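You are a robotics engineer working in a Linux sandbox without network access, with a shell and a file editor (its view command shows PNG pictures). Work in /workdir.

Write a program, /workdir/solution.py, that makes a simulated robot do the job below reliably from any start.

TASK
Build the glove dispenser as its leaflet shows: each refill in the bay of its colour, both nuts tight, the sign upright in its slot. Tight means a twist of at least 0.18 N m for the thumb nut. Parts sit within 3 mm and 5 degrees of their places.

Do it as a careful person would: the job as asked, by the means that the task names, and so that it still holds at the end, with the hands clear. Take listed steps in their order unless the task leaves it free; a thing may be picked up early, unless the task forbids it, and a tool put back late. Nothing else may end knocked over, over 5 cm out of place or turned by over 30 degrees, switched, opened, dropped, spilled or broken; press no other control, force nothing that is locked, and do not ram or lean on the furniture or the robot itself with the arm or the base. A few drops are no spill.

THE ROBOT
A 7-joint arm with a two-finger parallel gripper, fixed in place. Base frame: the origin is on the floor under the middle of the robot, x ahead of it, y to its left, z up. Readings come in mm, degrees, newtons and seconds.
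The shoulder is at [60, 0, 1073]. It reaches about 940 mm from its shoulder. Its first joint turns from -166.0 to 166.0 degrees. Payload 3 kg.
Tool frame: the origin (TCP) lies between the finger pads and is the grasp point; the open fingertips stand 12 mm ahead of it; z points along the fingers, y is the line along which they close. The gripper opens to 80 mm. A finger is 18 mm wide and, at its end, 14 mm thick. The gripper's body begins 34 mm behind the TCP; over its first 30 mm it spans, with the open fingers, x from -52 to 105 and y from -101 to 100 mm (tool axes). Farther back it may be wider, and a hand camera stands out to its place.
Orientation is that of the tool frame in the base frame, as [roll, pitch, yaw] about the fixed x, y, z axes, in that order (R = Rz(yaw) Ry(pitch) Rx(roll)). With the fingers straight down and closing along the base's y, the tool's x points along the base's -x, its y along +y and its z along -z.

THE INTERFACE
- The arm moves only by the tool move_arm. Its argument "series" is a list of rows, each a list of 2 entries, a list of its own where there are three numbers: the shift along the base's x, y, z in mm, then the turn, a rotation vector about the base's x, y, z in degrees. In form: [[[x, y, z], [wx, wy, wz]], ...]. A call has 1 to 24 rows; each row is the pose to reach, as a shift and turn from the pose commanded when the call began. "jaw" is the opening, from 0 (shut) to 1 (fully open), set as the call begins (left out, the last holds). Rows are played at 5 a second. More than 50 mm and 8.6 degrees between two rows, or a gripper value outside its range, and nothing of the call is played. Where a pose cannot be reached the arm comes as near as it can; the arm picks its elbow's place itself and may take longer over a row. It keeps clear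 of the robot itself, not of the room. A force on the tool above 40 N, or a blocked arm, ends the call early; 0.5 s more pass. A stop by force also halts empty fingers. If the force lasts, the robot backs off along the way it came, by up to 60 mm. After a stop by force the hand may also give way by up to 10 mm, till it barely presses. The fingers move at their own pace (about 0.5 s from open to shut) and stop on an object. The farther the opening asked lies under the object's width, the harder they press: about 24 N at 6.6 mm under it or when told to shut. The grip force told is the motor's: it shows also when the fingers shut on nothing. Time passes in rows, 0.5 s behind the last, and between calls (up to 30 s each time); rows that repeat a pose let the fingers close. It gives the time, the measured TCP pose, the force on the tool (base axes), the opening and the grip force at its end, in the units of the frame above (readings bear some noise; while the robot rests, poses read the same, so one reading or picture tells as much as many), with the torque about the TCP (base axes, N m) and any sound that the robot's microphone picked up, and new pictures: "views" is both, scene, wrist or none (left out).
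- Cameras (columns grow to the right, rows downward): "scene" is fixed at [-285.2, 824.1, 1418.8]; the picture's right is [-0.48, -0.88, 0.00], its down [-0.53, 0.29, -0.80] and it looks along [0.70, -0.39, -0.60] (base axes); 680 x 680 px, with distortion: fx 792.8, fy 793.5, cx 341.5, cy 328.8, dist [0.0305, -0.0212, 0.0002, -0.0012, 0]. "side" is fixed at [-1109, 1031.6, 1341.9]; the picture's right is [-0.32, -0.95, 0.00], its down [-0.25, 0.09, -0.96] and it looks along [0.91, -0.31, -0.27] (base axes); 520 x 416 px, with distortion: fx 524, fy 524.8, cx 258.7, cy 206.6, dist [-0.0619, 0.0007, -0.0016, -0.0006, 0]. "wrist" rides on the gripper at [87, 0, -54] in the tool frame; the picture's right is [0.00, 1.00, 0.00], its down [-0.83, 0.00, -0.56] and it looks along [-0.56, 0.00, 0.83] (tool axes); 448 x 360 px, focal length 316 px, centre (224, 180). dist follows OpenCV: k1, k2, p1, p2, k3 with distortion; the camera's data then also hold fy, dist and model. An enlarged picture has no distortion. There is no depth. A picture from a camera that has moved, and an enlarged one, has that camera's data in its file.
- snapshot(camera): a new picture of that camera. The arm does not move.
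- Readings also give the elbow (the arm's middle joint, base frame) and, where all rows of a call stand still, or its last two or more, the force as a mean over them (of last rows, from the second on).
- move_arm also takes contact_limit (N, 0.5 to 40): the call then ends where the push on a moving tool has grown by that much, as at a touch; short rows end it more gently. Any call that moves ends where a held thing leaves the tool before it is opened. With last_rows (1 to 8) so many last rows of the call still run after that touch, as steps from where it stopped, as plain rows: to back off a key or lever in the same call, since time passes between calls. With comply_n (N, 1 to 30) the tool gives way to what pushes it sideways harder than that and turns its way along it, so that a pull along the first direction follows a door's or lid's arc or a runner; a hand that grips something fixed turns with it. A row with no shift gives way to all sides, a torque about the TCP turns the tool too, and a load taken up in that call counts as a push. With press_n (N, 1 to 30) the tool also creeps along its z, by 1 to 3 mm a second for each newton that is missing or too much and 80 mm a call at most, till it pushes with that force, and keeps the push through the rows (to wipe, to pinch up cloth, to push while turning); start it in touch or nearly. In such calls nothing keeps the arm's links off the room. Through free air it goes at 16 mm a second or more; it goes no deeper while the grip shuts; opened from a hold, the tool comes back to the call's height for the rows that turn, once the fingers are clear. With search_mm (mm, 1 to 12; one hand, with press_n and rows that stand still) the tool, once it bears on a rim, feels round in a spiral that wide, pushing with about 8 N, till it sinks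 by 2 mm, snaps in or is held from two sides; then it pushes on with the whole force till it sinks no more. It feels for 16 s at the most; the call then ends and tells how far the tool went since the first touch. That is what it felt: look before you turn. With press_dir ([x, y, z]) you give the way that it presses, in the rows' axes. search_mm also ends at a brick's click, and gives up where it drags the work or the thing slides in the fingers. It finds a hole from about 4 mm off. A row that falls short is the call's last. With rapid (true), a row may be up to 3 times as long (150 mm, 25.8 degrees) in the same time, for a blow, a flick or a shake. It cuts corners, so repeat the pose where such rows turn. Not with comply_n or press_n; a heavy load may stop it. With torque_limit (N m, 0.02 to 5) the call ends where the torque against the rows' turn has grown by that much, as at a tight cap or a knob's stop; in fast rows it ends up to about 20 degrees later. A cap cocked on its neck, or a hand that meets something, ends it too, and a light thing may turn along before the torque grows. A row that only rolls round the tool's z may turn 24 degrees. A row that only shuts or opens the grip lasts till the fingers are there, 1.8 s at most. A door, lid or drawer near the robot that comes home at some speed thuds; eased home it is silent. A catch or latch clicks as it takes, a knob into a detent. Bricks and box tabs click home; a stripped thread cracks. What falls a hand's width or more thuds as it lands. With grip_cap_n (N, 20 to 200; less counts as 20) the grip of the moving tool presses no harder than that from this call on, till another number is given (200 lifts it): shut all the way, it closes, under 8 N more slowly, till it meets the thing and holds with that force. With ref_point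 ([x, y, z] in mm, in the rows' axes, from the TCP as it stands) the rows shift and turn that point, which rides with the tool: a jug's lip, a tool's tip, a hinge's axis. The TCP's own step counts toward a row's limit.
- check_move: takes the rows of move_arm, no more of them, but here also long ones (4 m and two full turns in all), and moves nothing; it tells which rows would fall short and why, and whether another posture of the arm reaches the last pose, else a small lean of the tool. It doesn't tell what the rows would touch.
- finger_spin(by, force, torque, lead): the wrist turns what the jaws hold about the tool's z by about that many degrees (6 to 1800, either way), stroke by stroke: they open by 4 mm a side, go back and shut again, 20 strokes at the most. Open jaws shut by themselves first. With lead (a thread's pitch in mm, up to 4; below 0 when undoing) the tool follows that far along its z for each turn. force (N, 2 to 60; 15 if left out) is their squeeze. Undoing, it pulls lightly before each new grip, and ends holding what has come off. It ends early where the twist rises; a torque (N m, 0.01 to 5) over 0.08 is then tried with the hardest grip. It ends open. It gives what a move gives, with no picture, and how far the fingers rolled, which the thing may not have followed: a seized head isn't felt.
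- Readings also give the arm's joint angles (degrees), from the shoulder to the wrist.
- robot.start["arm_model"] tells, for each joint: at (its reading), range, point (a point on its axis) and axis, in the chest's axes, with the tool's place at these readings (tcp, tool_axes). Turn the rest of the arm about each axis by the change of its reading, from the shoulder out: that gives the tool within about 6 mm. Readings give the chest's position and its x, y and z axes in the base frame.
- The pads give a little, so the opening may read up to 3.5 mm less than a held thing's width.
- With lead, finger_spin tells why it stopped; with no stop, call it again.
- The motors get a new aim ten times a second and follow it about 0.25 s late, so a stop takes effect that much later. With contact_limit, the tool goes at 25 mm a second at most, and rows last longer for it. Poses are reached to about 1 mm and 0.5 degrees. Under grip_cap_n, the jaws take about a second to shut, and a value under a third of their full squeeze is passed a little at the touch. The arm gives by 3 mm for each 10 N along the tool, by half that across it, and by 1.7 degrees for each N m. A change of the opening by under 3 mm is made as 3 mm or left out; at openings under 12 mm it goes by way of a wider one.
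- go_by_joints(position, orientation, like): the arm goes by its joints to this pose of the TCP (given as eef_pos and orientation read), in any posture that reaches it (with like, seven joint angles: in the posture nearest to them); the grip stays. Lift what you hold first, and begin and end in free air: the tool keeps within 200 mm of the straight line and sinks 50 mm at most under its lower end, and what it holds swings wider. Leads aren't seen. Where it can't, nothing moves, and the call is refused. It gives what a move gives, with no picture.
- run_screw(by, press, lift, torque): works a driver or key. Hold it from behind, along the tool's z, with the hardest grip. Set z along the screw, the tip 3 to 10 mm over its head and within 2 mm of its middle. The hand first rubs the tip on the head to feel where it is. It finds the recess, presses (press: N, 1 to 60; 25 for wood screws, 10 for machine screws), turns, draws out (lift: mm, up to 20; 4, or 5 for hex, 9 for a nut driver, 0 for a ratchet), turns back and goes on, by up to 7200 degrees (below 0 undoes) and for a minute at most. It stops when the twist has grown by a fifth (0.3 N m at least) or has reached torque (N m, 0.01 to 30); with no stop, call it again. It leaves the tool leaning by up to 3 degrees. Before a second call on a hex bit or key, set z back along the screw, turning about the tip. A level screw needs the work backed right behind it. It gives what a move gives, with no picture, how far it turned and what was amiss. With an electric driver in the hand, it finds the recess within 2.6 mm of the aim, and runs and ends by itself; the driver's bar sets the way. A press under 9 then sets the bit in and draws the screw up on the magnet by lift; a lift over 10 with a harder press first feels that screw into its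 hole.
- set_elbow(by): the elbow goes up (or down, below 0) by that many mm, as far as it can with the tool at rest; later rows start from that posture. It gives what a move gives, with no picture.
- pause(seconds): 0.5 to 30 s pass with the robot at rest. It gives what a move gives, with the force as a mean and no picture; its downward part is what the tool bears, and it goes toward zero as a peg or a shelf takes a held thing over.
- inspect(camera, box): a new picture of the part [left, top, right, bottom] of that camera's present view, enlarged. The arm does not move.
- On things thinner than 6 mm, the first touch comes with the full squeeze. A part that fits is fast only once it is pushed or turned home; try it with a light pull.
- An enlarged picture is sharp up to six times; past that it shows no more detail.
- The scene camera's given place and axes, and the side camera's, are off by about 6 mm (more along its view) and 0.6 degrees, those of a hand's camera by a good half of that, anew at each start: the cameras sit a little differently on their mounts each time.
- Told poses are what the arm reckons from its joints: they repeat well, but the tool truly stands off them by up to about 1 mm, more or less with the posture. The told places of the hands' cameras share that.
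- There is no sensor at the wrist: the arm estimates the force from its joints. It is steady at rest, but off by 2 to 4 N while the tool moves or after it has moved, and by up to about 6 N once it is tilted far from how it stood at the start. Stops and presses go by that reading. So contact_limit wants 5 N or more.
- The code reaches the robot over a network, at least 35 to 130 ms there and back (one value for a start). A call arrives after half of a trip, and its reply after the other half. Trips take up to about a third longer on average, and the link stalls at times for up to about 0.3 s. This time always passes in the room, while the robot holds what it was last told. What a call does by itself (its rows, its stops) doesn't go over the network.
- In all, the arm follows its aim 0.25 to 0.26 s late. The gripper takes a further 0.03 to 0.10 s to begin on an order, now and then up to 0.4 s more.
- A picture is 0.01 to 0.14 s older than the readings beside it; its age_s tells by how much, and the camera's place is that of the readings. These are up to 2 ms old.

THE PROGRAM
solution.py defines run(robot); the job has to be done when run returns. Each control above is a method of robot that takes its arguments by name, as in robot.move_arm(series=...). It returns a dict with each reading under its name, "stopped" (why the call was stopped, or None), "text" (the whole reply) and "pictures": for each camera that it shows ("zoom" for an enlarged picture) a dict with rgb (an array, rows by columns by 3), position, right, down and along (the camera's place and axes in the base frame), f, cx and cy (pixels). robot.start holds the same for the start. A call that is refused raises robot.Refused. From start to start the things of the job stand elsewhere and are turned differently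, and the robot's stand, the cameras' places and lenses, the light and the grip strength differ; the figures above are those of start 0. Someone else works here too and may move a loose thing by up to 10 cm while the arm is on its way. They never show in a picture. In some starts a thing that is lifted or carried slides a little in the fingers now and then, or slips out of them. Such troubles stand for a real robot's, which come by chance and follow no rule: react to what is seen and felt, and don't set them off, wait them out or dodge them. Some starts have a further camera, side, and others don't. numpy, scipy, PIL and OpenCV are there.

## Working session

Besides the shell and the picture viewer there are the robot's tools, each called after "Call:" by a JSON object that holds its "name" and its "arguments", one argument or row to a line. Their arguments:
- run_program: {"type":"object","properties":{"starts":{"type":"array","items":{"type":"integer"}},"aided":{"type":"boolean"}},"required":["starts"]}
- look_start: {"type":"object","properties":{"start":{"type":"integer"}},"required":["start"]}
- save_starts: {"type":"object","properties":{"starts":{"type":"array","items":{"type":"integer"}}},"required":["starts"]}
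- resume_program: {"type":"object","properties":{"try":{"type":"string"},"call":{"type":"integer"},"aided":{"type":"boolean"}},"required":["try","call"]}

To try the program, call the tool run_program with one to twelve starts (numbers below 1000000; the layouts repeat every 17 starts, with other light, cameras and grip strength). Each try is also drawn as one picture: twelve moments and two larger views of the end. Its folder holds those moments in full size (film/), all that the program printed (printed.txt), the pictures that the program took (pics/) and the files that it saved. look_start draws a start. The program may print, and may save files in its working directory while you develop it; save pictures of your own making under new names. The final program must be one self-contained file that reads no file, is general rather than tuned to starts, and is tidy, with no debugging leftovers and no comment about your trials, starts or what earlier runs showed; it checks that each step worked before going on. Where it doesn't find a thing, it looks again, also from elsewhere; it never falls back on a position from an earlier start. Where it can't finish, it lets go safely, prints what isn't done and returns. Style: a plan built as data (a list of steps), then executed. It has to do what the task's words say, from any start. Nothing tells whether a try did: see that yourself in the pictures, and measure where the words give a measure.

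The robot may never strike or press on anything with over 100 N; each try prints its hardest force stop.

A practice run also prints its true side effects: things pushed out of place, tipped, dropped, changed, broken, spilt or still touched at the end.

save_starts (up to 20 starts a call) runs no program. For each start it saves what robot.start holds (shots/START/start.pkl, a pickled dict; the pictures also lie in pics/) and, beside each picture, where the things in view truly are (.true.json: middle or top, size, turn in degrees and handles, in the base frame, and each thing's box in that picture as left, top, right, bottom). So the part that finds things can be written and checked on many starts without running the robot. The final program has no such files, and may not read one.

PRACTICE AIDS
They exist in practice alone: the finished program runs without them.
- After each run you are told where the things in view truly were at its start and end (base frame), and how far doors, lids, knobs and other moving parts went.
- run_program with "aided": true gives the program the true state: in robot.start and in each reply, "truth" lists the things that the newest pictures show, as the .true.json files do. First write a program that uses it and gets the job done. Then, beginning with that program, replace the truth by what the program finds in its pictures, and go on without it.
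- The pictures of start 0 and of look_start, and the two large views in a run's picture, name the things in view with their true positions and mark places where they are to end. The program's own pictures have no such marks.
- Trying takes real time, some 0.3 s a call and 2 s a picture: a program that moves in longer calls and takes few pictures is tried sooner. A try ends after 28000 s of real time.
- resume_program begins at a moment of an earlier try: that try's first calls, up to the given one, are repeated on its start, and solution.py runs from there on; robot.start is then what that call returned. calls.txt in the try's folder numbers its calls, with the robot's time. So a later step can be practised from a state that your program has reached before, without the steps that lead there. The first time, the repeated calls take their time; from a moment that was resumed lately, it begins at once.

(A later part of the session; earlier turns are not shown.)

```bash
cd /workdir && cat dev/src/g_build.py; cat dev/dbg.py; cat dev/build.py
```

```text
# ---------------------------------------------------------------- handling the parts

TOUCH = 10      # the push, in N, that ends a part's way down
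TWIST = 0.35    # the twist, in N m, that the nuts are given
THREAD = 7      # how far over its seat a nut meets its thread
IN_PAD_PLANE = np.array([1, 0, 1, 0, 1, 0])
PITCHES = (0, 7, 14, 20, 26, -8, -16)
CARRY = 153     # how far over the plate a part's foot is carried
HOVER = 12      # how far over its entry a part is lined up


@dataclass
class Grasp:
    tool: np.ndarray    # the tool's pose that takes the part
    grip: np.ndarray    # the part's pose in the tool's frame
    gap: float          # the opening on the way in
    seat: np.ndarray    # the part's place on the base, either way round
    cost: float


class Builder:
    def __init__(self, robot):
        self.robot, self.arm = robot, Arm(robot)
        self.bench = Bench(robot, self.arm)
        self.grip = self.seat = None
        self.centred = False

    def risk(self, tool, gap, obstacles):
        """Zero where the hand has room and reach to spare, above 10 where it does not fit."""
        room = clearance([(tool @ pose, half) for pose, half in hand_boxes(gap)[8:]], obstacles)
        finger_room = clearance([(tool @ pose, half) for pose, half in finger_boxes(gap)], obstacles)
        return (self.arm.strain(tool) + 4 * max(0, 1 - room / 14) ** 2 + 10 * (room < 2)
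                + max(0, 1 - finger_room / 5) + 10 * (finger_room < 0.5))

    def plan_grasp(self, part, seat):
        """The grasp that suits both the part's present place and its seat."""
        kind, bench = part.kind, self.bench
        width, obstacles = 2 * kind.shape.half[0], bench.boxes(without=part)
        spins = [turn(Z, angle) for angle in range(0, 360, 10 if kind.round else 180)]
        sides = (0, 6, -6, 12, -12, 18, -18) if kind is BAR else (0,)
        holds = [(0.4 * rank + abs(pitch) / 14,
                  hand_pose((0, offset, kind.shape.half[2] - kind.depth + abs(pitch) / 6), 90, pitch))
                 for rank, offset in enumerate(kind.offsets) for pitch in ((0,) if kind.round else PITCHES)]
        ways = sorted(((3 / extra + abs(side) / 8, side, width + extra + 2 * abs(side))
                       for side in sides for extra in (8, 12, 18)), key=first)
        best = Grasp(None, None, None, None, 10)
        for awkward, hold in sorted(holds, key=first):
            cost, place = min(((awkward + self.risk(bench.base @ seat @ spin @ hold, width + 6, obstacles), seat @ spin)
                               for spin in spins), key=first)
            for (more, side, gap), spin in itertools.product(ways, spins):
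                if cost + more < best.cost:
                    tool = level(part.pose) @ spin @ shift(side) @ hold
                    grasp = Grasp(tool, inverse(hold), gap, place, cost + more + self.risk(tool, gap, obstacles))
                    best = min(best, grasp, key=lambda option: option.cost)
        if best.tool is None:
            raise Trouble(f"no room to take the {kind.name}")
        return best

    def take(self, part, seat):
        """Take the part from where it stands. Gives its seat, turned the way that suits the grasp."""
        arm, bench, kind = self.arm, self.bench, part.kind
        grasp = self.plan_grasp(part, seat)
        for _ in range(3):
            above = raised(grasp.tool, 60)
            bench.travel(above, jaw=1.0)
            self.see_loose(part)
            grasp = self.plan_grasp(part, seat)
            distance, angle = apart(raised(grasp.tool, 60), above)
            if distance < 15 and angle < 11:
                break
        clear = kind.depth + FINGER_TIP + 8
        arm.move(raised(grasp.tool, clear), step=20, jaw=grasp.gap / OPENING)
        hold = inverse(level(part.pose)) @ grasp.tool
        self.see_loose(part)
        tool = level(part.pose) @ hold
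        arm.settle(raised(tool, clear), tool[:3, 3] + Z * clear)
        if arm.slide(tool[2, 3] - arm.pose[2, 3], 5, contact_limit=7):
            raise Trouble(f"the fingers met something on their way round the {kind.name}")
        arm.set_jaws(0)
        if not -4 < arm.gap - 2 * kind.shape.half[0] < 1.5:
            raise Trouble(f"the fingers missed the {kind.name}")
        self.grip = from_twist(to_twist(inverse(arm.pose) @ tool) * IN_PAD_PLANE) @ grasp.grip
        bench.held, part.pose = part, None
        if stop := arm.slide(25, 6):
            raise Trouble(stop)
        return grasp.seat

    def see_loose(self, part):
        """Make sure that a part still stands where it was, and bring its pose up to date."""
        bench = self.bench
        pictures = [bench.snap()]
        if part.kind.round:
            pictures.append(bench.zoom(pictures[0], [part.pose[:3, 3]], 60))
        fit = best_fit(near(part.pose, 4), lambda guess: bench.fit_part(part, pictures, guess, 4), 0.8)
        if fit.support < SURE or fit.colour < 0.6:
            part.pose, part.last = None, part.pose[:3, 3]
            raise Trouble(f"the {part.kind.name} is not where it was")
        part.pose = fit.pose

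    def see_load(self, pictures):
        """Bring the held part's pose in the fingers up to date."""
        bench, part, tool = self.bench, self.bench.held, self.arm.pose
        side = 0.4 if self.centred else 1.5
        slack = (2, side, 2, 0.5, 3, 0.01) if part.kind.round else (4, side, 3, 0.35, 4, 0.25)
        slips = sorted(itertools.product((0, 7, -7), (0, 6, -6), (0, 6, -6, 12, -12)), key=np.linalg.norm)
        boxes = boxes_of(bench.base_shape, bench.base)
        fit = best_fit((tool @ shift(x, 0, z) @ turn(Y, pitch) @ self.grip for x, z, pitch in slips), lambda guess: fit_shape(
            pictures, part.kind.shape, guess, slack, boxes, (4, 2.5, 1.5, 0.9, 0.6, 0.4), tool[:3, :3]), 0.72)
        if fit.support < 0.55:
            raise Trouble(f"the {part.kind.name} does not sit in the fingers as it should")
        self.grip, part.pose = inverse(tool) @ fit.pose, fit.pose

    def centre_camera(self):
        """The first part in the fingers shows where the tool's middle truly is."""
        self.see_load([self.bench.snap()])
        offset = carry(self.grip, inverse(self.grip)[:3, 3] * [0, 1, 1])[1]
        self.bench.centre_camera(offset)
        self.grip, self.centred = shift(y=-offset) @ self.grip, True

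    def over_seat(self, seat, height):
        """The tool's pose that holds the part at a height over its seat."""
        return self.bench.base @ raised(seat, height) @ inverse(self.grip)

    def off_seat(self, seat):
        """The held part's shift and turn from its seat, in the seat's axes."""
        return to_twist(inverse(self.bench.base @ seat) @ self.arm.pose @ self.grip)

    def viewing_pose(self, seat, height, entry):
        """Over the seat, but held back or aside so that the camera sees the entry past the part."""
        kind, tool = self.bench.held.kind, self.over_seat(seat, height)
        if kind is BAR:
            return tool @ shift(y=26 * np.sign((self.bench.base[:3, 3] - entry) @ tool[:3, 1]))
        camera = tool @ self.bench.lens
        sight, forward = camera[:3, :3] @ [0, -0.46, 1], unit(tool[:3, 0] * [1, 1, 0])
        back = (camera[:3, 3] + sight * (entry[2] - camera[2, 3]) / sight[2] - entry) @ forward
        return shift(*(-np.clip(back, 0, 60 if kind.round else 25) * forward)) @ tool

    def line_up(self, seat):
        """Bring the held part near its entry, by looks at it and at the base from two heights."""
        arm, bench, kind = self.arm, self.bench, self.bench.held.kind
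        foot = -Z * kind.shape.half[2]
        mark = foot + Y * kind.mark * np.sign(self.grip[0, 1])
        for low, height in enumerate((CARRY - carry(seat, foot)[2], kind.entry + HOVER)):
            entry = carry(bench.base @ raised(seat, kind.entry), mark)
            bench.travel(self.viewing_pose(seat, height, entry), under=carry(self.grip, foot)[2] + 5, straight=low)
            if not self.centred:
                self.centre_camera()
            whole = bench.snap()
            if kind.round or kind is BAR:
                close = bench.zoom(whole, [entry], 45)
                own = bench.zoom(whole, [carry(arm.pose @ self.grip, mark - foot)], 70)
            else:
                close = own = bench.zoom(whole, [entry, carry(arm.pose @ self.grip, mark)], 50)
            self.see_load([whole, own])
            bench.refit_base([whole, close])
        bench.refine_base([close])

    def insert(self, seat):
        """Lower the held part until it bears; where it catches on a rim, feel round."""
        arm, bench, kind = self.arm, self.bench, self.bench.held.kind
        home = THREAD if kind.round else 0
        goal = self.over_seat(seat, kind.entry + 4)
        arm.move(raised(goal, 5), step=15, swing=3)
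        arm.slide(goal[2, 3] - arm.pose[2, 3], 4)
        arm.settle(goal, carry(goal @ self.grip, -Z * kind.shape.half[2]))
        caught = arm.slide(-9, 2, contact_limit=TOUCH)
        for _ in range(5):
            height = self.off_seat(seat)[2] - home
            if not caught and height > -2:
                arm.slide(-height - 3, 4 if height > 15 else 2, contact_limit=TOUCH)
            whole = bench.snap()
            self.see_load([whole, bench.zoom(whole, [arm.pose[:3, 3]], 70)] if kind.round else [whole])
            off = self.off_seat(seat)
            if off[2] - home < 2 and np.linalg.norm(off[:2]) < 3.5 and (kind.round or np.linalg.norm(off[3:]) < 2):
                return
            if np.linalg.norm(off[3:5]) > 8 or off[2] - home < -3:
                break
            arm.play([np.zeros(6)] * 5, press_n=10, search_mm=3, press_dir=[0, 0, -1])
            caught = self.off_seat(seat)[2] - home < 1
        raise Trouble(f"the {kind.name} does not go into its place")

    def let_go(self):
        """Open in two short steps, so that the fingers do not swing out against a neighbour."""
        arm, part = self.arm, self.bench.held
        arm.set_jaws(arm.gap - 1)
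        arm.set_jaws(2 * part.kind.shape.half[0] + (12 if part.kind.round else 4))
        part.pose, self.bench.held = arm.pose @ self.grip, None

    def centre_on(self, nut, seat):
        """Set the open fingers round a nut on its stud. Gives the nut's height over its seat."""
        arm, bench = self.arm, self.bench
        self.see_loose(nut)
        tool = hand_pose(carry(nut.pose, Z * (NUT.shape.half[2] - NUT.depth)), heading_of(arm.pose))
        arm.move(tool, step=5)
        arm.settle(tool, tool[:3, 3])
        return (inverse(bench.base @ seat) @ nut.pose)[2, 3]

    def stands_fast(self):
        """Turn a nut on with the hardest grip. Once it stands fast, its facets ripple through the pads."""
        arm = self.arm
        arm.move(arm.pose @ turn(Z, -np.clip(arm.joints[6] - arm.roll_range[1] + 125, 0, 125)))
        arm.set_jaws(0)
        gaps = []
        for angle in (60, 8, 8, 8, 8):
            arm.move(arm.pose @ turn(Z, angle), swing=8.2)
            gaps.append(arm.gap)
        arm.set_jaws(2 * NUT.shape.half[0] + 12)
        return np.ptp(gaps) > 0.45

    def tighten(self, nut, seat):
        """Spin a nut down its stud until it takes the full twist."""
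        arm, risen = self.arm, None
        for _ in range(8):
            height = self.centre_on(nut, seat)
            if height < (1.5 if risen else 0.2) and self.stands_fast():
                return
            before = arm.pose[2, 3]
            risen = arm.note(self.robot.finger_spin(by=float(np.clip(height + 0.8, 0.5, 5) * 360), lead=1.0, torque=TWIST))
            nut.pose = raised(nut.pose, arm.pose[2, 3] - before)
        raise Trouble("the thumb nut does not come tight")

    def choose(self, kind, seat):
        """The loose part of a kind that is easiest to bring to the seat."""
        bench = self.bench
        loose = [part for part in bench.parts if part.kind is kind and part.seat is None]
        for part in loose:
            if part.pose is None:
                bench.find_again(part, part.last if part.last is not None else bench.base[:3, 3])
        found = [part for part in loose if part.pose is not None]
        if not found:
            raise Trouble(f"the {kind.name} is nowhere to be seen")
        return min(found, key=lambda part: self.plan_grasp(part, seat).cost)

    def fit(self, kind, seat):
        """One attempt at bringing a part to its seat."""
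        bench = self.bench
        if bench.held is None:
            self.seat = self.take(self.choose(kind, seat), seat)
        part, seat = bench.held, self.seat
        self.line_up(seat)
        self.insert(seat)
        self.let_go()
        if kind.round:
            self.tighten(part, seat)
        self.arm.slide(40, 8)
        bench.check_seat(part, seat)

    def recover(self):
        """After a trouble, get clear and take stock of what the fingers hold."""
        arm, bench = self.arm, self.bench
        arm.play([np.zeros(6)])
        part = bench.held
        if part is not None and arm.gap < 2 * part.kind.shape.half[0] - 3.5:
            part.pose, part.last, bench.held = None, arm.pose[:3, 3], None
        if bench.held is None and arm.reply["finger_force"] > 5:
            arm.set_jaws(arm.gap + 12)
        under = FINGER_TIP if bench.held is None else carry(self.grip, -Z * part.kind.shape.half[2])[2] + 5
        arm.slide(max(5, bench.table + 160 + under - arm.pose[2, 3]), 8)


def run(robot):
    builder = Builder(robot)
    bench = builder.bench
    bench.find_base()
    bench.calibrate()
    bench.survey()
    plan = [(CHEEK, shift(x, 0, 36.5)) for x in (-STUD_X, STUD_X)]
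    plan += [(REFILLS[colour], shift(BAY_PITCH * (bench.colours.index(colour) - 1), 0, 36)) for colour in REFILL_COLOURS]
    plan += [(BAR, shift(0, STUD_Y, 78) @ turn(Z, 90))] + [(NUT, shift(x, STUD_Y, 90.5)) for x in (-STUD_X, STUD_X)]
    plan += [(SIGN, shift(0, SLOT_Y, 67.5) @ turn(Z, 90))]
    for kind, seat in plan:
        for _ in range(3):
            try:
                builder.fit(kind, seat)
                break
            except Trouble:
                builder.recover()
        else:
            print("not done:", kind.name)
            return
    print("all done")
import sys, pickle, traceback, time as _time
np.set_printoptions(precision=2, suppress=True, linewidth=220)
LOG = []
class Spy:
    def __init__(self, robot):
        self._r = robot; self.start = robot.start; self.Refused = robot.Refused; self.n = 0; self.truth = {}
    def __getattr__(self, name):
        def call(**kw):
            r = getattr(self._r, name)(**kw); self.n += 1
            for t in r.get("truth") or []:
                if not all(k in t for k in ("centre", "yaw", "tilt")): continue
                old = self.truth.setdefault(t["name"], [])
                if not any(np.linalg.norm(np.subtract(t["centre"], o["centre"])) < 3 and abs(wrap(t["yaw"] - o["yaw"])) < 3 and abs(t["tilt"] - o["tilt"]) < 3 for o in old):
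                    old.append(t); print("   TRUE", t["name"], t["centre"], t["yaw"], t["tilt"])
            if "eef_pos" in r and name not in ("snapshot", "inspect"):
                o = {k: (round(v, 2) if isinstance(v, float) else v) for k, v in kw.items() if k != "series"}
                s = kw.get("series")
                print(f"  #{self.n} t{r['time_s']:.0f} {name[:6]} {len(s) if s else ''} {s[-1] if s else ''} {o or ''} -> {r['eef_pos']} F{r['contact_force']} g{r['finger_gap']}/{r['finger_force']} q7 {r['joint angles'][6]} ez {r['elbow'][2]:.0f} {r['stopped'] or ''}")
                if r["stopped"] or name != "move_arm" or "sound" in r["text"] or "hear" in r["text"]: print("     TEXT", " | ".join(l for l in r["text"].splitlines() if not l.startswith(("time_s", "eef_pos", "orient", "contact_f", "finger_g", "finger_f", "joint", "elbow", "chest", "truth"))))
            return r
        return call
_fit_shape = fit_shape
def overlay(pic, shape, pose, boxes):
    k = 1.4
    im = cv2.resize((255 * (np.clip(pic.image[..., ::-1], 0, 255) / 255.) ** .7).astype(np.uint8), None, fx=k, fy=k, interpolation=cv2.INTER_CUBIC)
    m = Matches(pic, shape, pose, boxes, 0.6)
    if m.count:
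        for u, ok in zip(pic.project(carry(pose, m.local))[0], m.near * m.firmness):
            cv2.circle(im, tuple((((u + .5) * k - .5) * 8).astype(int).tolist()), 7, (0, 255, 0) if ok > .5 else (0, 0, 255), -1, cv2.LINE_AA, 3)
    return im
def fit_shape(pictures, shape, guess, slack, boxes=(), *a, **kw):
    f = _fit_shape(pictures, shape, guess, slack, boxes, *a, **kw); f.dbg = (pictures, shape, guess, boxes)
    who = sys._getframe(1).f_code.co_name
    if who in ("refine_base", "check_seat"): show(f, who, 1)
    return f
def show(f, who, tries):
    pictures, shape, guess, boxes = f.dbg
    n = len(LOG); LOG.append(0)
    print(f" FIT{n} {who} x{tries} sup {f.support:.2f} col {f.colour:.2f} seen {f.seen:.2f} moved {to_twist(inverse(guess) @ f.pose)} at {f.pose[:3, 3]} yaw {bearing(f.pose[:3, 0]):.2f} sd {np.sqrt(np.diag(np.linalg.inv(f.information)))}")
    cv2.imwrite(f"fit{n:03d}.jpg", np.hstack([overlay(p, shape, f.pose, boxes) for p in pictures]))
_best_fit = best_fit
def best_fit(guesses, fit, enough):
    used = []
    def g(x): used.append(x); return fit(x)
    f = _best_fit(guesses, g, enough); f.dbg = (f.dbg[0], f.dbg[1], used[0], f.dbg[3])
    show(f, sys._getframe(1).f_code.co_name, len(used))
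    return f
def _trace(cls, name):
    fn = getattr(cls, name)
    def w(self, *a, **k):
        if name not in ("plan_grasp", "off_seat"): print(f"> {name}", *[x.name if isinstance(x, Kind) else x.kind.name for x in a if isinstance(x, (Kind, Part))])
        try:
            r = fn(self, *a, **k)
        except Trouble as e:
            print(f"! {name}: {e}"); raise
        if name == "plan_grasp": print(f" GRASP {a[0].kind.name} cost {r.cost:.2f} gap {r.gap} grip {to_twist(inverse(r.grip))[:3]} pitch {np.degrees(np.arccos(min(1,-r.tool[2,2]))):.0f} posture {np.array(self.arm.posture(r.tool))} {np.array(self.arm.posture(self.bench.base @ r.seat @ inverse(r.grip)))}")
        if name == "off_seat": print(" OFF", r)
        if name in ("centre_on", "stands_fast"): print(" HEIGHT", name, r)
        if name == "centre_camera" and cls is Bench: print(" CENTRE", a)
        if name == "calibrate": print(" MOUNT", to_twist(self.mount), "BASE", self.base[:3, 3], bearing(self.base[:3, 0]))
        if name == "survey": print(" PARTS", [(p.kind.name, None if p.pose is None else np.round(p.pose[:3, 3], 1).tolist()) for p in self.parts])
        return r
    setattr(cls, name, w)
for _c in (Bench, Builder):
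    for _n in list(vars(_c)):
        if callable(getattr(_c, _n)) and _n not in ("__init__", "boxes", "picture", "snap", "zoom", "travel", "view_pose", "around", "fit_part", "candidates", "risk", "place_base", "see_load", "refit_base", "refine_base", "over_seat", "assembly", "viewing_pose", "see_loose", "look_at", "solve_mount", "spot_base") and not _n.startswith("_"): _trace(_c, _n)
_run = run
def run(robot):
    print("wall", _time.strftime("%H:%M:%S"))
    try:
        _run(Spy(robot))
    except Exception:
        print(traceback.format_exc()[-700:])
    print("cpu", _time.process_time(), "wall", _time.strftime("%H:%M:%S")); print(("\u200b" * 1) + " " * 2600)
import sys,glob
parts=sorted(glob.glob('/workdir/dev/src/*.py'))
src=''.join(open(p).read() for p in parts)
for extra in sys.argv[1:]: src+='\n\n'+open(extra).read()
open('/workdir/solution.py','w').write(src)
open('/workdir/dev/sol.py','w').write(''.join(open(p).read() for p in parts))
```

```bash
cd /workdir && sed -n 28,62p dev/src/c_vision.py; ls runs | tail -20; cat dev/lg.sh; cat dev/stat.py; cat dev/off.py; cat dev/draw.py
```

```text
        return self.middle + self.focus * local[..., :2] / depth[..., None], depth

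    def ray(self, pixel):
        return self.camera[:3, :3] @ np.r_[(pixel - self.middle) / self.focus, 1]

    def shows(self, points, boxes=()):
        """Which points lie within the picture and behind none of the boxes or fingers."""
        pixels, depth = self.project(points)
        free = (depth > 10) & np.all((pixels > 3) & (pixels < self.size - 4), axis=1)
        for pose, half in list(boxes) + self.fingers:
            back = inverse(pose)
            start = carry(back, points)
            way = unit(carry(back, self.eye) - start) + 1e-9
            near, far = (0.1 - half - start) / way, (half - 0.1 - start) / way
            leave = np.maximum(near, far).min(1)
            free &= (leave < np.minimum(near, far).max(1)) | (leave < 0.5)
        return free

    def read(self, layer, pixels):
        pixels = np.atleast_2d(pixels).astype(np.float32)
        pixels = pixels[None] if pixels.ndim == 2 else pixels
        return cv2.remap(layer, pixels, None, cv2.INTER_LINEAR, borderMode=cv2.BORDER_REPLICATE)

    def colour(self, name):
        """How well each pixel has the named colour, from 0 to 1."""
        if not self._colours:
            soft = cv2.GaussianBlur(self.image, (0, 0), 0.8) + 3
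            tint = (soft / soft.mean(2, keepdims=True))[::4, ::4].reshape(-1, 3)
            greyish = tint[np.ptp(tint, axis=1) < 0.3]
            cast = np.median(greyish, 0) if len(greyish) > 0.08 * len(tint) else np.ones(3)
            hue, purity, value = cv2.split(cv2.cvtColor((soft / cast).astype(np.float32), cv2.COLOR_RGB2HSV))
            level = np.median(value)
            for colour, (middle, spread) in HUES.items():
                least = 0.62 if colour == "orange" else 0.3
                self._colours[colour] = ramp(abs(wrap(hue - middle)), spread + 6, spread - 6) * ramp(purity, least, least + 0.12)
012_start0
013_start0
014_start0
015_start0
016_start0
017_start0
018_start0
019_start0
020_start0
021_start1
021_start2
021_start3
022_start1
022_start2
022_start3
022_start4
022_start5
022_start6
022_start7
022_start8
#!/bin/bash
# lg.sh run [pattern]
grep -v '^\s*$' /workdir/runs/$1*/printed.txt | sed 's/  */ /g' | grep -E "${2:-.}" | cut -c1-${3:-200}
import sys,re,glob,numpy as np
for d in sorted(glob.glob(f'/workdir/runs/{sys.argv[1]}_*'),key=lambda s:int(s.split('start')[-1])):
    L=open(d+'/printed.txt').read().splitlines(); cur=''; out=[]; searches=[]
    for i,l in enumerate(L):
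        if l.startswith('> fit '): cur=l[6:]
        m=re.match(r' FIT(\d+) (\w+) x(\d+) sup (\S+) col (\S+) seen (\S+) moved \[(.*?)\]',l)
        if m:
            mv=np.array(m[7].split(),float)
            if int(m[3])>1 or np.linalg.norm(mv[:3])>float(sys.argv[2]) or np.linalg.norm(mv[3:])>2.5 or float(m[4])<0.72: out.append(f'   {cur}: F{m[1]} {m[2]} x{m[3]} sup {m[4]} col {m[5]} {np.round(mv,1).tolist()}')
        if 'search_mm' in l: searches.append(cur)
    grip=max(float(x) for x in re.findall(r' g[\d.]+/([\d.]+)','\n'.join(L)))
    print(d.split('/')[-1],'grip',grip,'searches',searches, [l.strip() for l in L if 'CENTRE' in l]); print('\n'.join(out))
import sys; sys.path.insert(0,'/workdir/dev')
from draw import *
import lay
class Fake:
    def __init__(s,n): s.start=pickle.load(open(f'/workdir/shots/{n}/start.pkl','rb'))
NAMES={'side cheek':CHEEK,'keeper bar':BAR,'thumb nut':NUT,'gloves sign':SIGN,**{f'{c} glove refill':REFILLS[c] for c in REFILL_COLOURS}}
def builder(n):
    b=Builder(Fake(n)); be=b.bench; T=lay.things(n)
    t=[t for t in T if t['name']=='dispenser base'][0]
    be.base=true_pose(t); be.base[2,3]=732; be.colours=REFILL_COLOURS; be.base_shape=base_shape(be.colours)
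    for t in T:
        if t['name'] in NAMES:
            c=[p for p in be.parts if p.kind is NAMES[t['name']] and p.pose is None]
            if c: c[0].pose=true_pose(t)
    return b
SEATS=[(CHEEK, shift(x, 0, 36.5)) for x in (-STUD_X, STUD_X)]+[(REFILLS[c], shift(60*(i-1),0,36)) for i,c in enumerate(REFILL_COLOURS)]+[(BAR, shift(0, STUD_Y, 78) @ turn(Z, 90))] + [(NUT, shift(x, STUD_Y, 90.5)) for x in (-STUD_X, STUD_X)]+[(SIGN, shift(0, SLOT_Y, 67.5) @ turn(Z, 90))]
if __name__=='__main__':
  for n in range(17):
    b=builder(n); be=b.bench; out=[]
    for kind,seat in SEATS:
        L=[p for p in be.parts if p.kind is kind and p.seat is None]
        def cost(p):
            try: return b.plan_grasp(p,seat).cost if p.pose is not None else 999
            except Trouble: return 99
        p=min(L,key=cost); c=cost(p)
        if c<99:
            g=b.plan_grasp(p,seat); h=inverse(g.grip)
            out.append(f"{kind.name[:3]} {c:.1f}/{h[1,3]:.0f}/{np.degrees(np.arcsin(-g.tool[2,0])):.0f}")
        else: out.append(f"{kind.name[:3]} XX{c}")
        p.seat=seat; p.pose=be.base@seat
    print(n,' | '.join(out))
import sys; sys.path.insert(0,'/workdir/dev')
from sol import *
from mont import mont
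import pickle,time
np.set_printoptions(precision=2,suppress=True,linewidth=200)
def draw(pic,items,k=1.5,gamma=0.7):
    im=cv2.resize((255*(np.clip(pic.image[...,::-1],0,255)/255.)**gamma).astype(np.uint8),None,fx=k,fy=k,interpolation=cv2.INTER_CUBIC)
    for it in items:
        shape,pose=it[:2]; m=Matches(pic,shape,pose,it[2] if len(it)>2 else (),0.7)
        if not m.count: continue
        for u,ok in zip(pic.project(carry(pose,m.local))[0],m.near*m.firmness):
            cv2.circle(im,tuple((((u+.5)*k-.5)*8).astype(int).tolist()),7,(0,255,0) if ok>.5 else (0,0,255),-1,cv2.LINE_AA,3)
    return im
def true_pose(t):
    T=shift(*t['centre'])@turn(Z,t['yaw'])
    if t['name']=='dispenser base': T[2,3]=730
    if t['name'] in('keeper bar','gloves sign'): T=T@turn(Z,90)
    return T
def load(l,mount=np.eye(4)):
    return Picture(l['pic'],mount,[(l['tool']@p,h) for p,h in finger_boxes(l['gap'])])
import json,glob
def rpic(run,n,mount=np.eye(4),gap=None):
    f=[f for f in glob.glob(f'/workdir/runs/{run}/pics/{n:03d}_*.json') if 'true' not in f and ('wrist' in f or 'zoom' in f)][0]
    d=json.load(open(f)); d['rgb']=cv2.imread(f[:-4]+'png')[...,::-1]
    return Picture(d,mount)
```

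```bash
cd /workdir && ls runs/022_start6 runs/022_start6/pics | head -80; dev/lg.sh 022_start6 "." 200 | tail -60
```

```text
runs/022_start6:
calls.txt
film
film.png
fit000.jpg
fit001.jpg
fit002.jpg
fit003.jpg
fit004.jpg
fit005.jpg
fit006.jpg
fit007.jpg
fit008.jpg
fit009.jpg
fit010.jpg
fit011.jpg
fit012.jpg
fit013.jpg
fit014.jpg
fit015.jpg
fit016.jpg
fit017.jpg
fit018.jpg
fit019.jpg
fit020.jpg
fit021.jpg
fit022.jpg
fit023.jpg
fit024.jpg
fit025.jpg
fit026.jpg
fit027.jpg
fit028.jpg
fit029.jpg
fit030.jpg
fit031.jpg
fit032.jpg
fit033.jpg
fit034.jpg
fit035.jpg
fit036.jpg
fit037.jpg
fit038.jpg
fit039.jpg
fit040.jpg
fit041.jpg
fit042.jpg
fit043.jpg
fit044.jpg
fit045.jpg
fit046.jpg
fit047.jpg
fit048.jpg
fit049.jpg
fit050.jpg
fit051.jpg
fit052.jpg
fit053.jpg
fit054.jpg
fit055.jpg
fit056.jpg
fit057.jpg
fit058.jpg
fit059.jpg
fit060.jpg
fit061.jpg
fit062.jpg
fit063.jpg
fit064.jpg
fit065.jpg
fit066.jpg
fit067.jpg
fit068.jpg
fit069.jpg
fit070.jpg
fit071.jpg
fit072.jpg
fit073.jpg
fit074.jpg
fit075.jpg
 #485 t909 move_a 21 [[-809.8, 201.1, 31.5], [-11.2, -3.8, -2.2]] {'jaw': 1.0} -> [-165.9, 682.9, 1048.3] F[0.3, 0.2, 0.3] g80.2/0.1 q7 14.2 ez 1232 
 #487 t915 move_a 22 [[667.9, -534.0, 0.0], [0.1, -0.0, -80.9]] {'jaw': 1.0} -> [503.0, 147.6, 1049.0] F[-0.8, 0.4, 1.4] g80.2/0.0 q7 -11.1 ez 1397 
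 #488 t918 move_a 9 [[273.2, -218.4, 0.0], [0.0, -0.0, -33.1]] {'jaw': 1.0} -> [772.5, -68.5, 1050.0] F[-1.0, -0.7, 0.0] g80.2/0.1 q7 3.7 ez 1266 stopped in row 9: the force on the tool passed its lim
 TEXT wrist_torque: [-0.09, -0.3, 0.11] | stops so far: 1, the hardest at 62 N | stopped in row 9: the force on the tool passed its limit at 62 N (the readings are from after the stop); the commanded 
! survey: stopped in row 9: the force on the tool passed its limit at 62 N (the readings are from after the stop); the commanded pose is now the measured one
! find_again: stopped in row 9: the force on the tool passed its limit at 62 N (the readings are from after the stop); the commanded pose is now the measured one
! choose: stopped in row 9: the force on the tool passed its limit at 62 N (the readings are from after the stop); the commanded pose is now the measured one
! fit: stopped in row 9: the force on the tool passed its limit at 62 N (the readings are from after the stop); the commanded pose is now the measured one
> recover
 #489 t919 move_a 1 [[0.0, 0.0, 0.0], [0.0, 0.0, 0.0]] -> [772.7, -69.3, 1049.1] F[-1.6, 1.0, 0.8] g80.2/0.3 q7 3.7 ez 1264 
 #490 t920 move_a 1 [[0.0, 0.0, 5.0], [0.0, 0.0, 0.0]] -> [772.7, -68.9, 1054.5] F[-0.9, 1.3, -2.0] g80.2/0.1 q7 3.7 ez 1264 
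> fit sign
> choose sign
> find_again sign
 #491 t924 move_a 17 [[-329.7, 548.9, -48.9], [-4.4, 9.9, 56.8]] {'jaw': 1.0} -> [443.1, 479.5, 1005.5] F[1.3, -1.3, 1.9] g80.2/0.0 q7 10.6 ez 1310 
 #493 t927 move_a 11 [[47.6, -1.6, 0.1], [0.2, -0.0, 75.1]] {'jaw': 1.0} -> [490.9, 478.0, 1005.6] F[-0.5, 0.3, 2.2] g80.2/0.0 q7 -54.3 ez 1317 
 #495 t933 move_a 21 [[-58.2, 48.6, -0.0], [-0.3, 0.1, -150.4]] {'jaw': 1.0} -> [432.7, 526.3, 1005.2] F[0.9, -1.9, 0.1] g80.2/0.1 q7 73.9 ez 1326 
> survey
 #497 t937 move_a 14 [[-263.1, 87.7, 53.3], [2.3, -4.2, 103.8]] {'jaw': 1.0} -> [170.0, 614.0, 1058.3] F[0.5, -0.8, 0.1] g80.2/0.1 q7 12.3 ez 1316 
 #499 t939 move_a 8 [[279.0, -126.5, 0.2], [-0.1, -0.1, -28.8]] {'jaw': 1.0} -> [448.2, 487.7, 1058.8] F[-0.8, -0.9, -0.3] g80.2/0.1 q7 9.4 ez 1323 
 #501 t942 move_a 8 [[186.1, -244.7, -0.3], [-0.1, -0.2, -28.5]] {'jaw': 1.0} -> [634.2, 243.1, 1059.0] F[0.0, 0.0, 1.3] g80.2/0.1 q7 6.5 ez 1328 
 #503 t946 move_a 10 [[20.4, 89.0, -0.5], [-0.1, 0.1, -69.9]] {'jaw': 1.0} -> [655.0, 332.4, 1058.1] F[-0.8, -2.3, 0.0] g80.2/0.2 q7 74.0 ez 1313 
 #505 t951 move_a 19 [[56.1, -138.8, 0.4], [0.3, 0.5, 140.0]] {'jaw': 1.0} -> [711.1, 193.5, 1058.8] F[-0.3, -0.4, 0.1] g80.2/0.0 q7 -60.5 ez 1310 
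 #507 t956 move_a 20 [[-605.1, 486.0, -0.3], [0.3, -0.4, -83.4]] {'jaw': 1.0} -> [105.3, 679.0, 1058.4] F[0.7, -0.2, 1.1] g80.2/0.0 q7 81.5 ez 1303 
 #509 t961 move_a 19 [[147.6, -27.6, 0.1], [-0.3, 0.3, 140.2]] {'jaw': 1.0} -> [253.1, 651.1, 1058.3] F[-1.0, -0.3, 0.4] g80.2/0.0 q7 -53.5 ez 1288 
 #511 t964 move_a 9 [[287.0, -170.5, 0.2], [0.2, -0.1, -28.4]] {'jaw': 1.0} -> [540.2, 480.8, 1058.3] F[-0.6, 1.2, 2.5] g80.2/0.1 q7 -55.7 ez 1298 
 #513 t969 move_a 18 [[-676.6, 111.2, 0.2], [-0.1, -0.1, -12.9]] {'jaw': 1.0} -> [-136.4, 592.2, 1058.1] F[1.0, -0.9, 1.2] g80.2/0.1 q7 16.9 ez 1302 
 #515 t975 move_a 22 [[665.8, -531.6, 0.3], [0.5, 0.2, -92.9]] {'jaw': 1.0} -> [529.5, 61.5, 1059.4] F[-0.8, -0.2, 0.7] g80.2/0.1 q7 -7.8 ez 1394 
 #516 t977 move_a 5 [[151.3, -120.8, 0.1], [0.1, -0.1, -21.1]] {'jaw': 1.0} -> [681.4, -59.0, 1059.3] F[-0.5, -0.8, 0.9] g80.2/0.1 q7 1.9 ez 1331 
 #518 t982 move_a 19 [[-538.4, 525.4, -0.8], [-0.3, -0.3, 85.4]] {'jaw': 1.0} -> [141.4, 466.8, 1058.9] F[1.2, -1.4, 1.6] g80.2/0.1 q7 -3.9 ez 1392 
 #520 t984 move_a 6 [[213.9, -96.4, -0.4], [-0.3, 0.2, -28.4]] {'jaw': 1.0} -> [356.4, 369.5, 1057.9] F[0.2, -0.1, 0.7] g80.2/0.0 q7 -2.5 ez 1393 
 #522 t987 move_a 6 [[139.7, -184.7, 0.6], [-0.2, -0.2, -28.5]] {'jaw': 1.0} -> [495.6, 184.6, 1058.4] F[-0.8, -0.7, 1.5] g80.2/0.0 q7 -0.8 ez 1393 
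 #524 t991 move_a 10 [[20.7, 89.3, 0.1], [0.3, -0.2, -69.8]] {'jaw': 1.0} -> [517.0, 273.1, 1058.9] F[-0.4, 0.4, 1.3] g80.2/0.0 q7 67.0 ez 1389 
 #526 t996 move_a 19 [[55.9, -137.8, -0.4], [-0.2, 0.4, 139.7]] {'jaw': 1.0} -> [573.0, 135.5, 1058.6] F[0.8, -1.6, 1.7] g80.2/0.1 q7 -66.9 ez 1389 
 #528 t1000 move_a 16 [[-493.6, 396.4, -0.1], [0.2, -0.3, -83.4]] {'jaw': 1.0} -> [78.8, 531.7, 1058.9] F[0.5, -1.5, 0.6] g80.2/0.0 q7 69.1 ez 1388 
 #530 t1005 move_a 19 [[147.5, -28.0, -0.4], [0.0, 0.3, 140.4]] {'jaw': 1.0} -> [226.9, 504.2, 1058.7] F[0.8, -1.1, 1.1] g80.2/0.1 q7 -46.4 ez 1347 
 #532 t1008 move_a 7 [[219.4, -140.7, -0.2], [-0.0, -0.2, -28.7]] {'jaw': 1.0} -> [446.7, 363.0, 1057.6] F[0.0, -0.8, 0.8] g80.2/0.0 q7 -44.2 ez 1337 
 #534 t1012 move_a 14 [[-536.0, 86.5, 0.9], [-0.2, 0.0, -13.0]] {'jaw': 1.0} -> [-90.7, 450.1, 1058.2] F[1.8, -0.9, 0.8] g80.2/0.1 q7 4.4 ez 1392 
 #536 t1017 move_a 20 [[622.1, -495.6, 0.3], [0.6, -0.3, -113.6]] {'jaw': 1.0} -> [532.0, -46.9, 1058.7] F[-1.0, -1.0, 1.7] g80.2/0.1 q7 39.5 ez 1252 
 #538 t1024 move_a 21 [[-345.6, 754.3, -10.4], [3.8, -5.2, 85.3]] {'jaw': 1.0} -> [187.4, 708.1, 1048.1] F[0.1, -1.1, 0.8] g80.2/0.1 q7 19.0 ez 1210 
 #540 t1027 move_a 9 [[321.0, -146.5, 0.2], [-0.2, -0.2, -28.4]] {'jaw': 1.0} -> [506.9, 563.0, 1048.9] F[0.3, -1.4, 1.2] g80.2/0.1 q7 18.2 ez 1217 
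 #542 t1030 move_a 9 [[214.9, -283.1, -0.6], [0.2, 0.3, -28.8]] {'jaw': 1.0} -> [721.8, 278.8, 1048.5] F[-0.6, 0.1, 1.1] g80.2/0.0 q7 17.6 ez 1219 
 #544 t1033 move_a 9 [[-38.3, 153.3, -31.2], [-2.0, -12.5, -59.3]] {'jaw': 1.0} -> [683.9, 432.4, 1016.9] F[0.5, -1.5, 0.1] g80.2/0.0 q7 89.2 ez 1217 
 #546 t1038 move_a 16 [[119.0, -287.7, 0.4], [0.3, 0.0, 119.5]] {'jaw': 1.0} -> [802.2, 145.0, 1017.1] F[0.8, -0.5, 0.9] g80.2/0.1 q7 -52.0 ez 1196 
 #548 t1044 move_a 22 [[-672.6, 539.7, 0.2], [-0.2, 0.1, -54.7]] {'jaw': 1.0} -> [129.5, 684.8, 1016.9] F[1.5, -1.0, 1.7] g80.2/0.0 q7 79.8 ez 1276 
 #549 t1046 move_a 3 [[-91.7, 73.6, 0.0], [-0.0, 0.0, -7.5]] {'jaw': 1.0} -> [39.0, 758.0, 1018.0] F[0.6, 0.0, -1.0] g80.2/0.2 q7 88.8 ez 1218 
 #551 t1050 move_a 16 [[304.9, -56.3, -0.7], [0.1, 0.1, 119.0]] {'jaw': 1.0} -> [342.9, 701.3, 1017.0] F[-0.8, 1.5, 0.8] g80.2/0.1 q7 -52.1 ez 1194 
 #553 t1053 move_a 10 [[301.2, -219.9, 0.3], [0.1, -0.3, -28.7]] {'jaw': 1.0} -> [644.4, 481.3, 1017.9] F[0.6, 0.2, 0.7] g80.2/0.0 q7 -52.4 ez 1198 
 #555 t1060 move_a 21 [[-810.5, 200.8, 30.4], [-11.5, -3.9, -2.7]] {'jaw': 1.0} -> [-164.7, 683.2, 1047.6] F[0.4, -0.2, 1.0] g80.2/0.1 q7 17.6 ez 1217 
 #557 t1066 move_a 22 [[667.0, -534.2, 0.5], [0.5, -0.0, -80.6]] {'jaw': 1.0} -> [501.5, 148.5, 1048.4] F[0.2, 0.0, -0.1] g80.2/0.0 q7 30.2 ez 1271 
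 #558 t1068 move_a 9 [[272.9, -218.5, 0.2], [0.1, -0.2, -33.0]] {'jaw': 1.0} -> [773.9, -69.4, 1047.5] F[-1.0, 2.5, -0.3] g80.2/0.1 q7 21.3 ez 1205 
 PARTS [('cheek', [397.4, 594.1, 767.5]), ('cheek', [539.9, 427.2, 767.5]), ('blue refill', [429.7, 556.1, 767.0]), ('green refill', [468.8, 510.3, 767.0]), ('orange refill', [507.7, 465.3, 767.0]), (
! choose: the sign is nowhere to be seen
! fit: the sign is nowhere to be seen
> recover
 #560 t1069 move_a 1 [[0.0, 0.0, 0.0], [0.0, 0.0, 0.0]] -> [774.4, -69.6, 1047.4] F[-2.8, 2.1, -0.3] g80.2/0.0 q7 21.5 ez 1204 
 #561 t1070 move_a 1 [[0.0, 0.0, 5.0], [0.0, 0.0, 0.0]] -> [774.3, -68.8, 1051.7] F[-1.9, 2.3, -2.9] g80.2/0.0 q7 21.2 ez 1205 
not done: sign
cpu 60.866502039 wall 08:50:44
​ 
```

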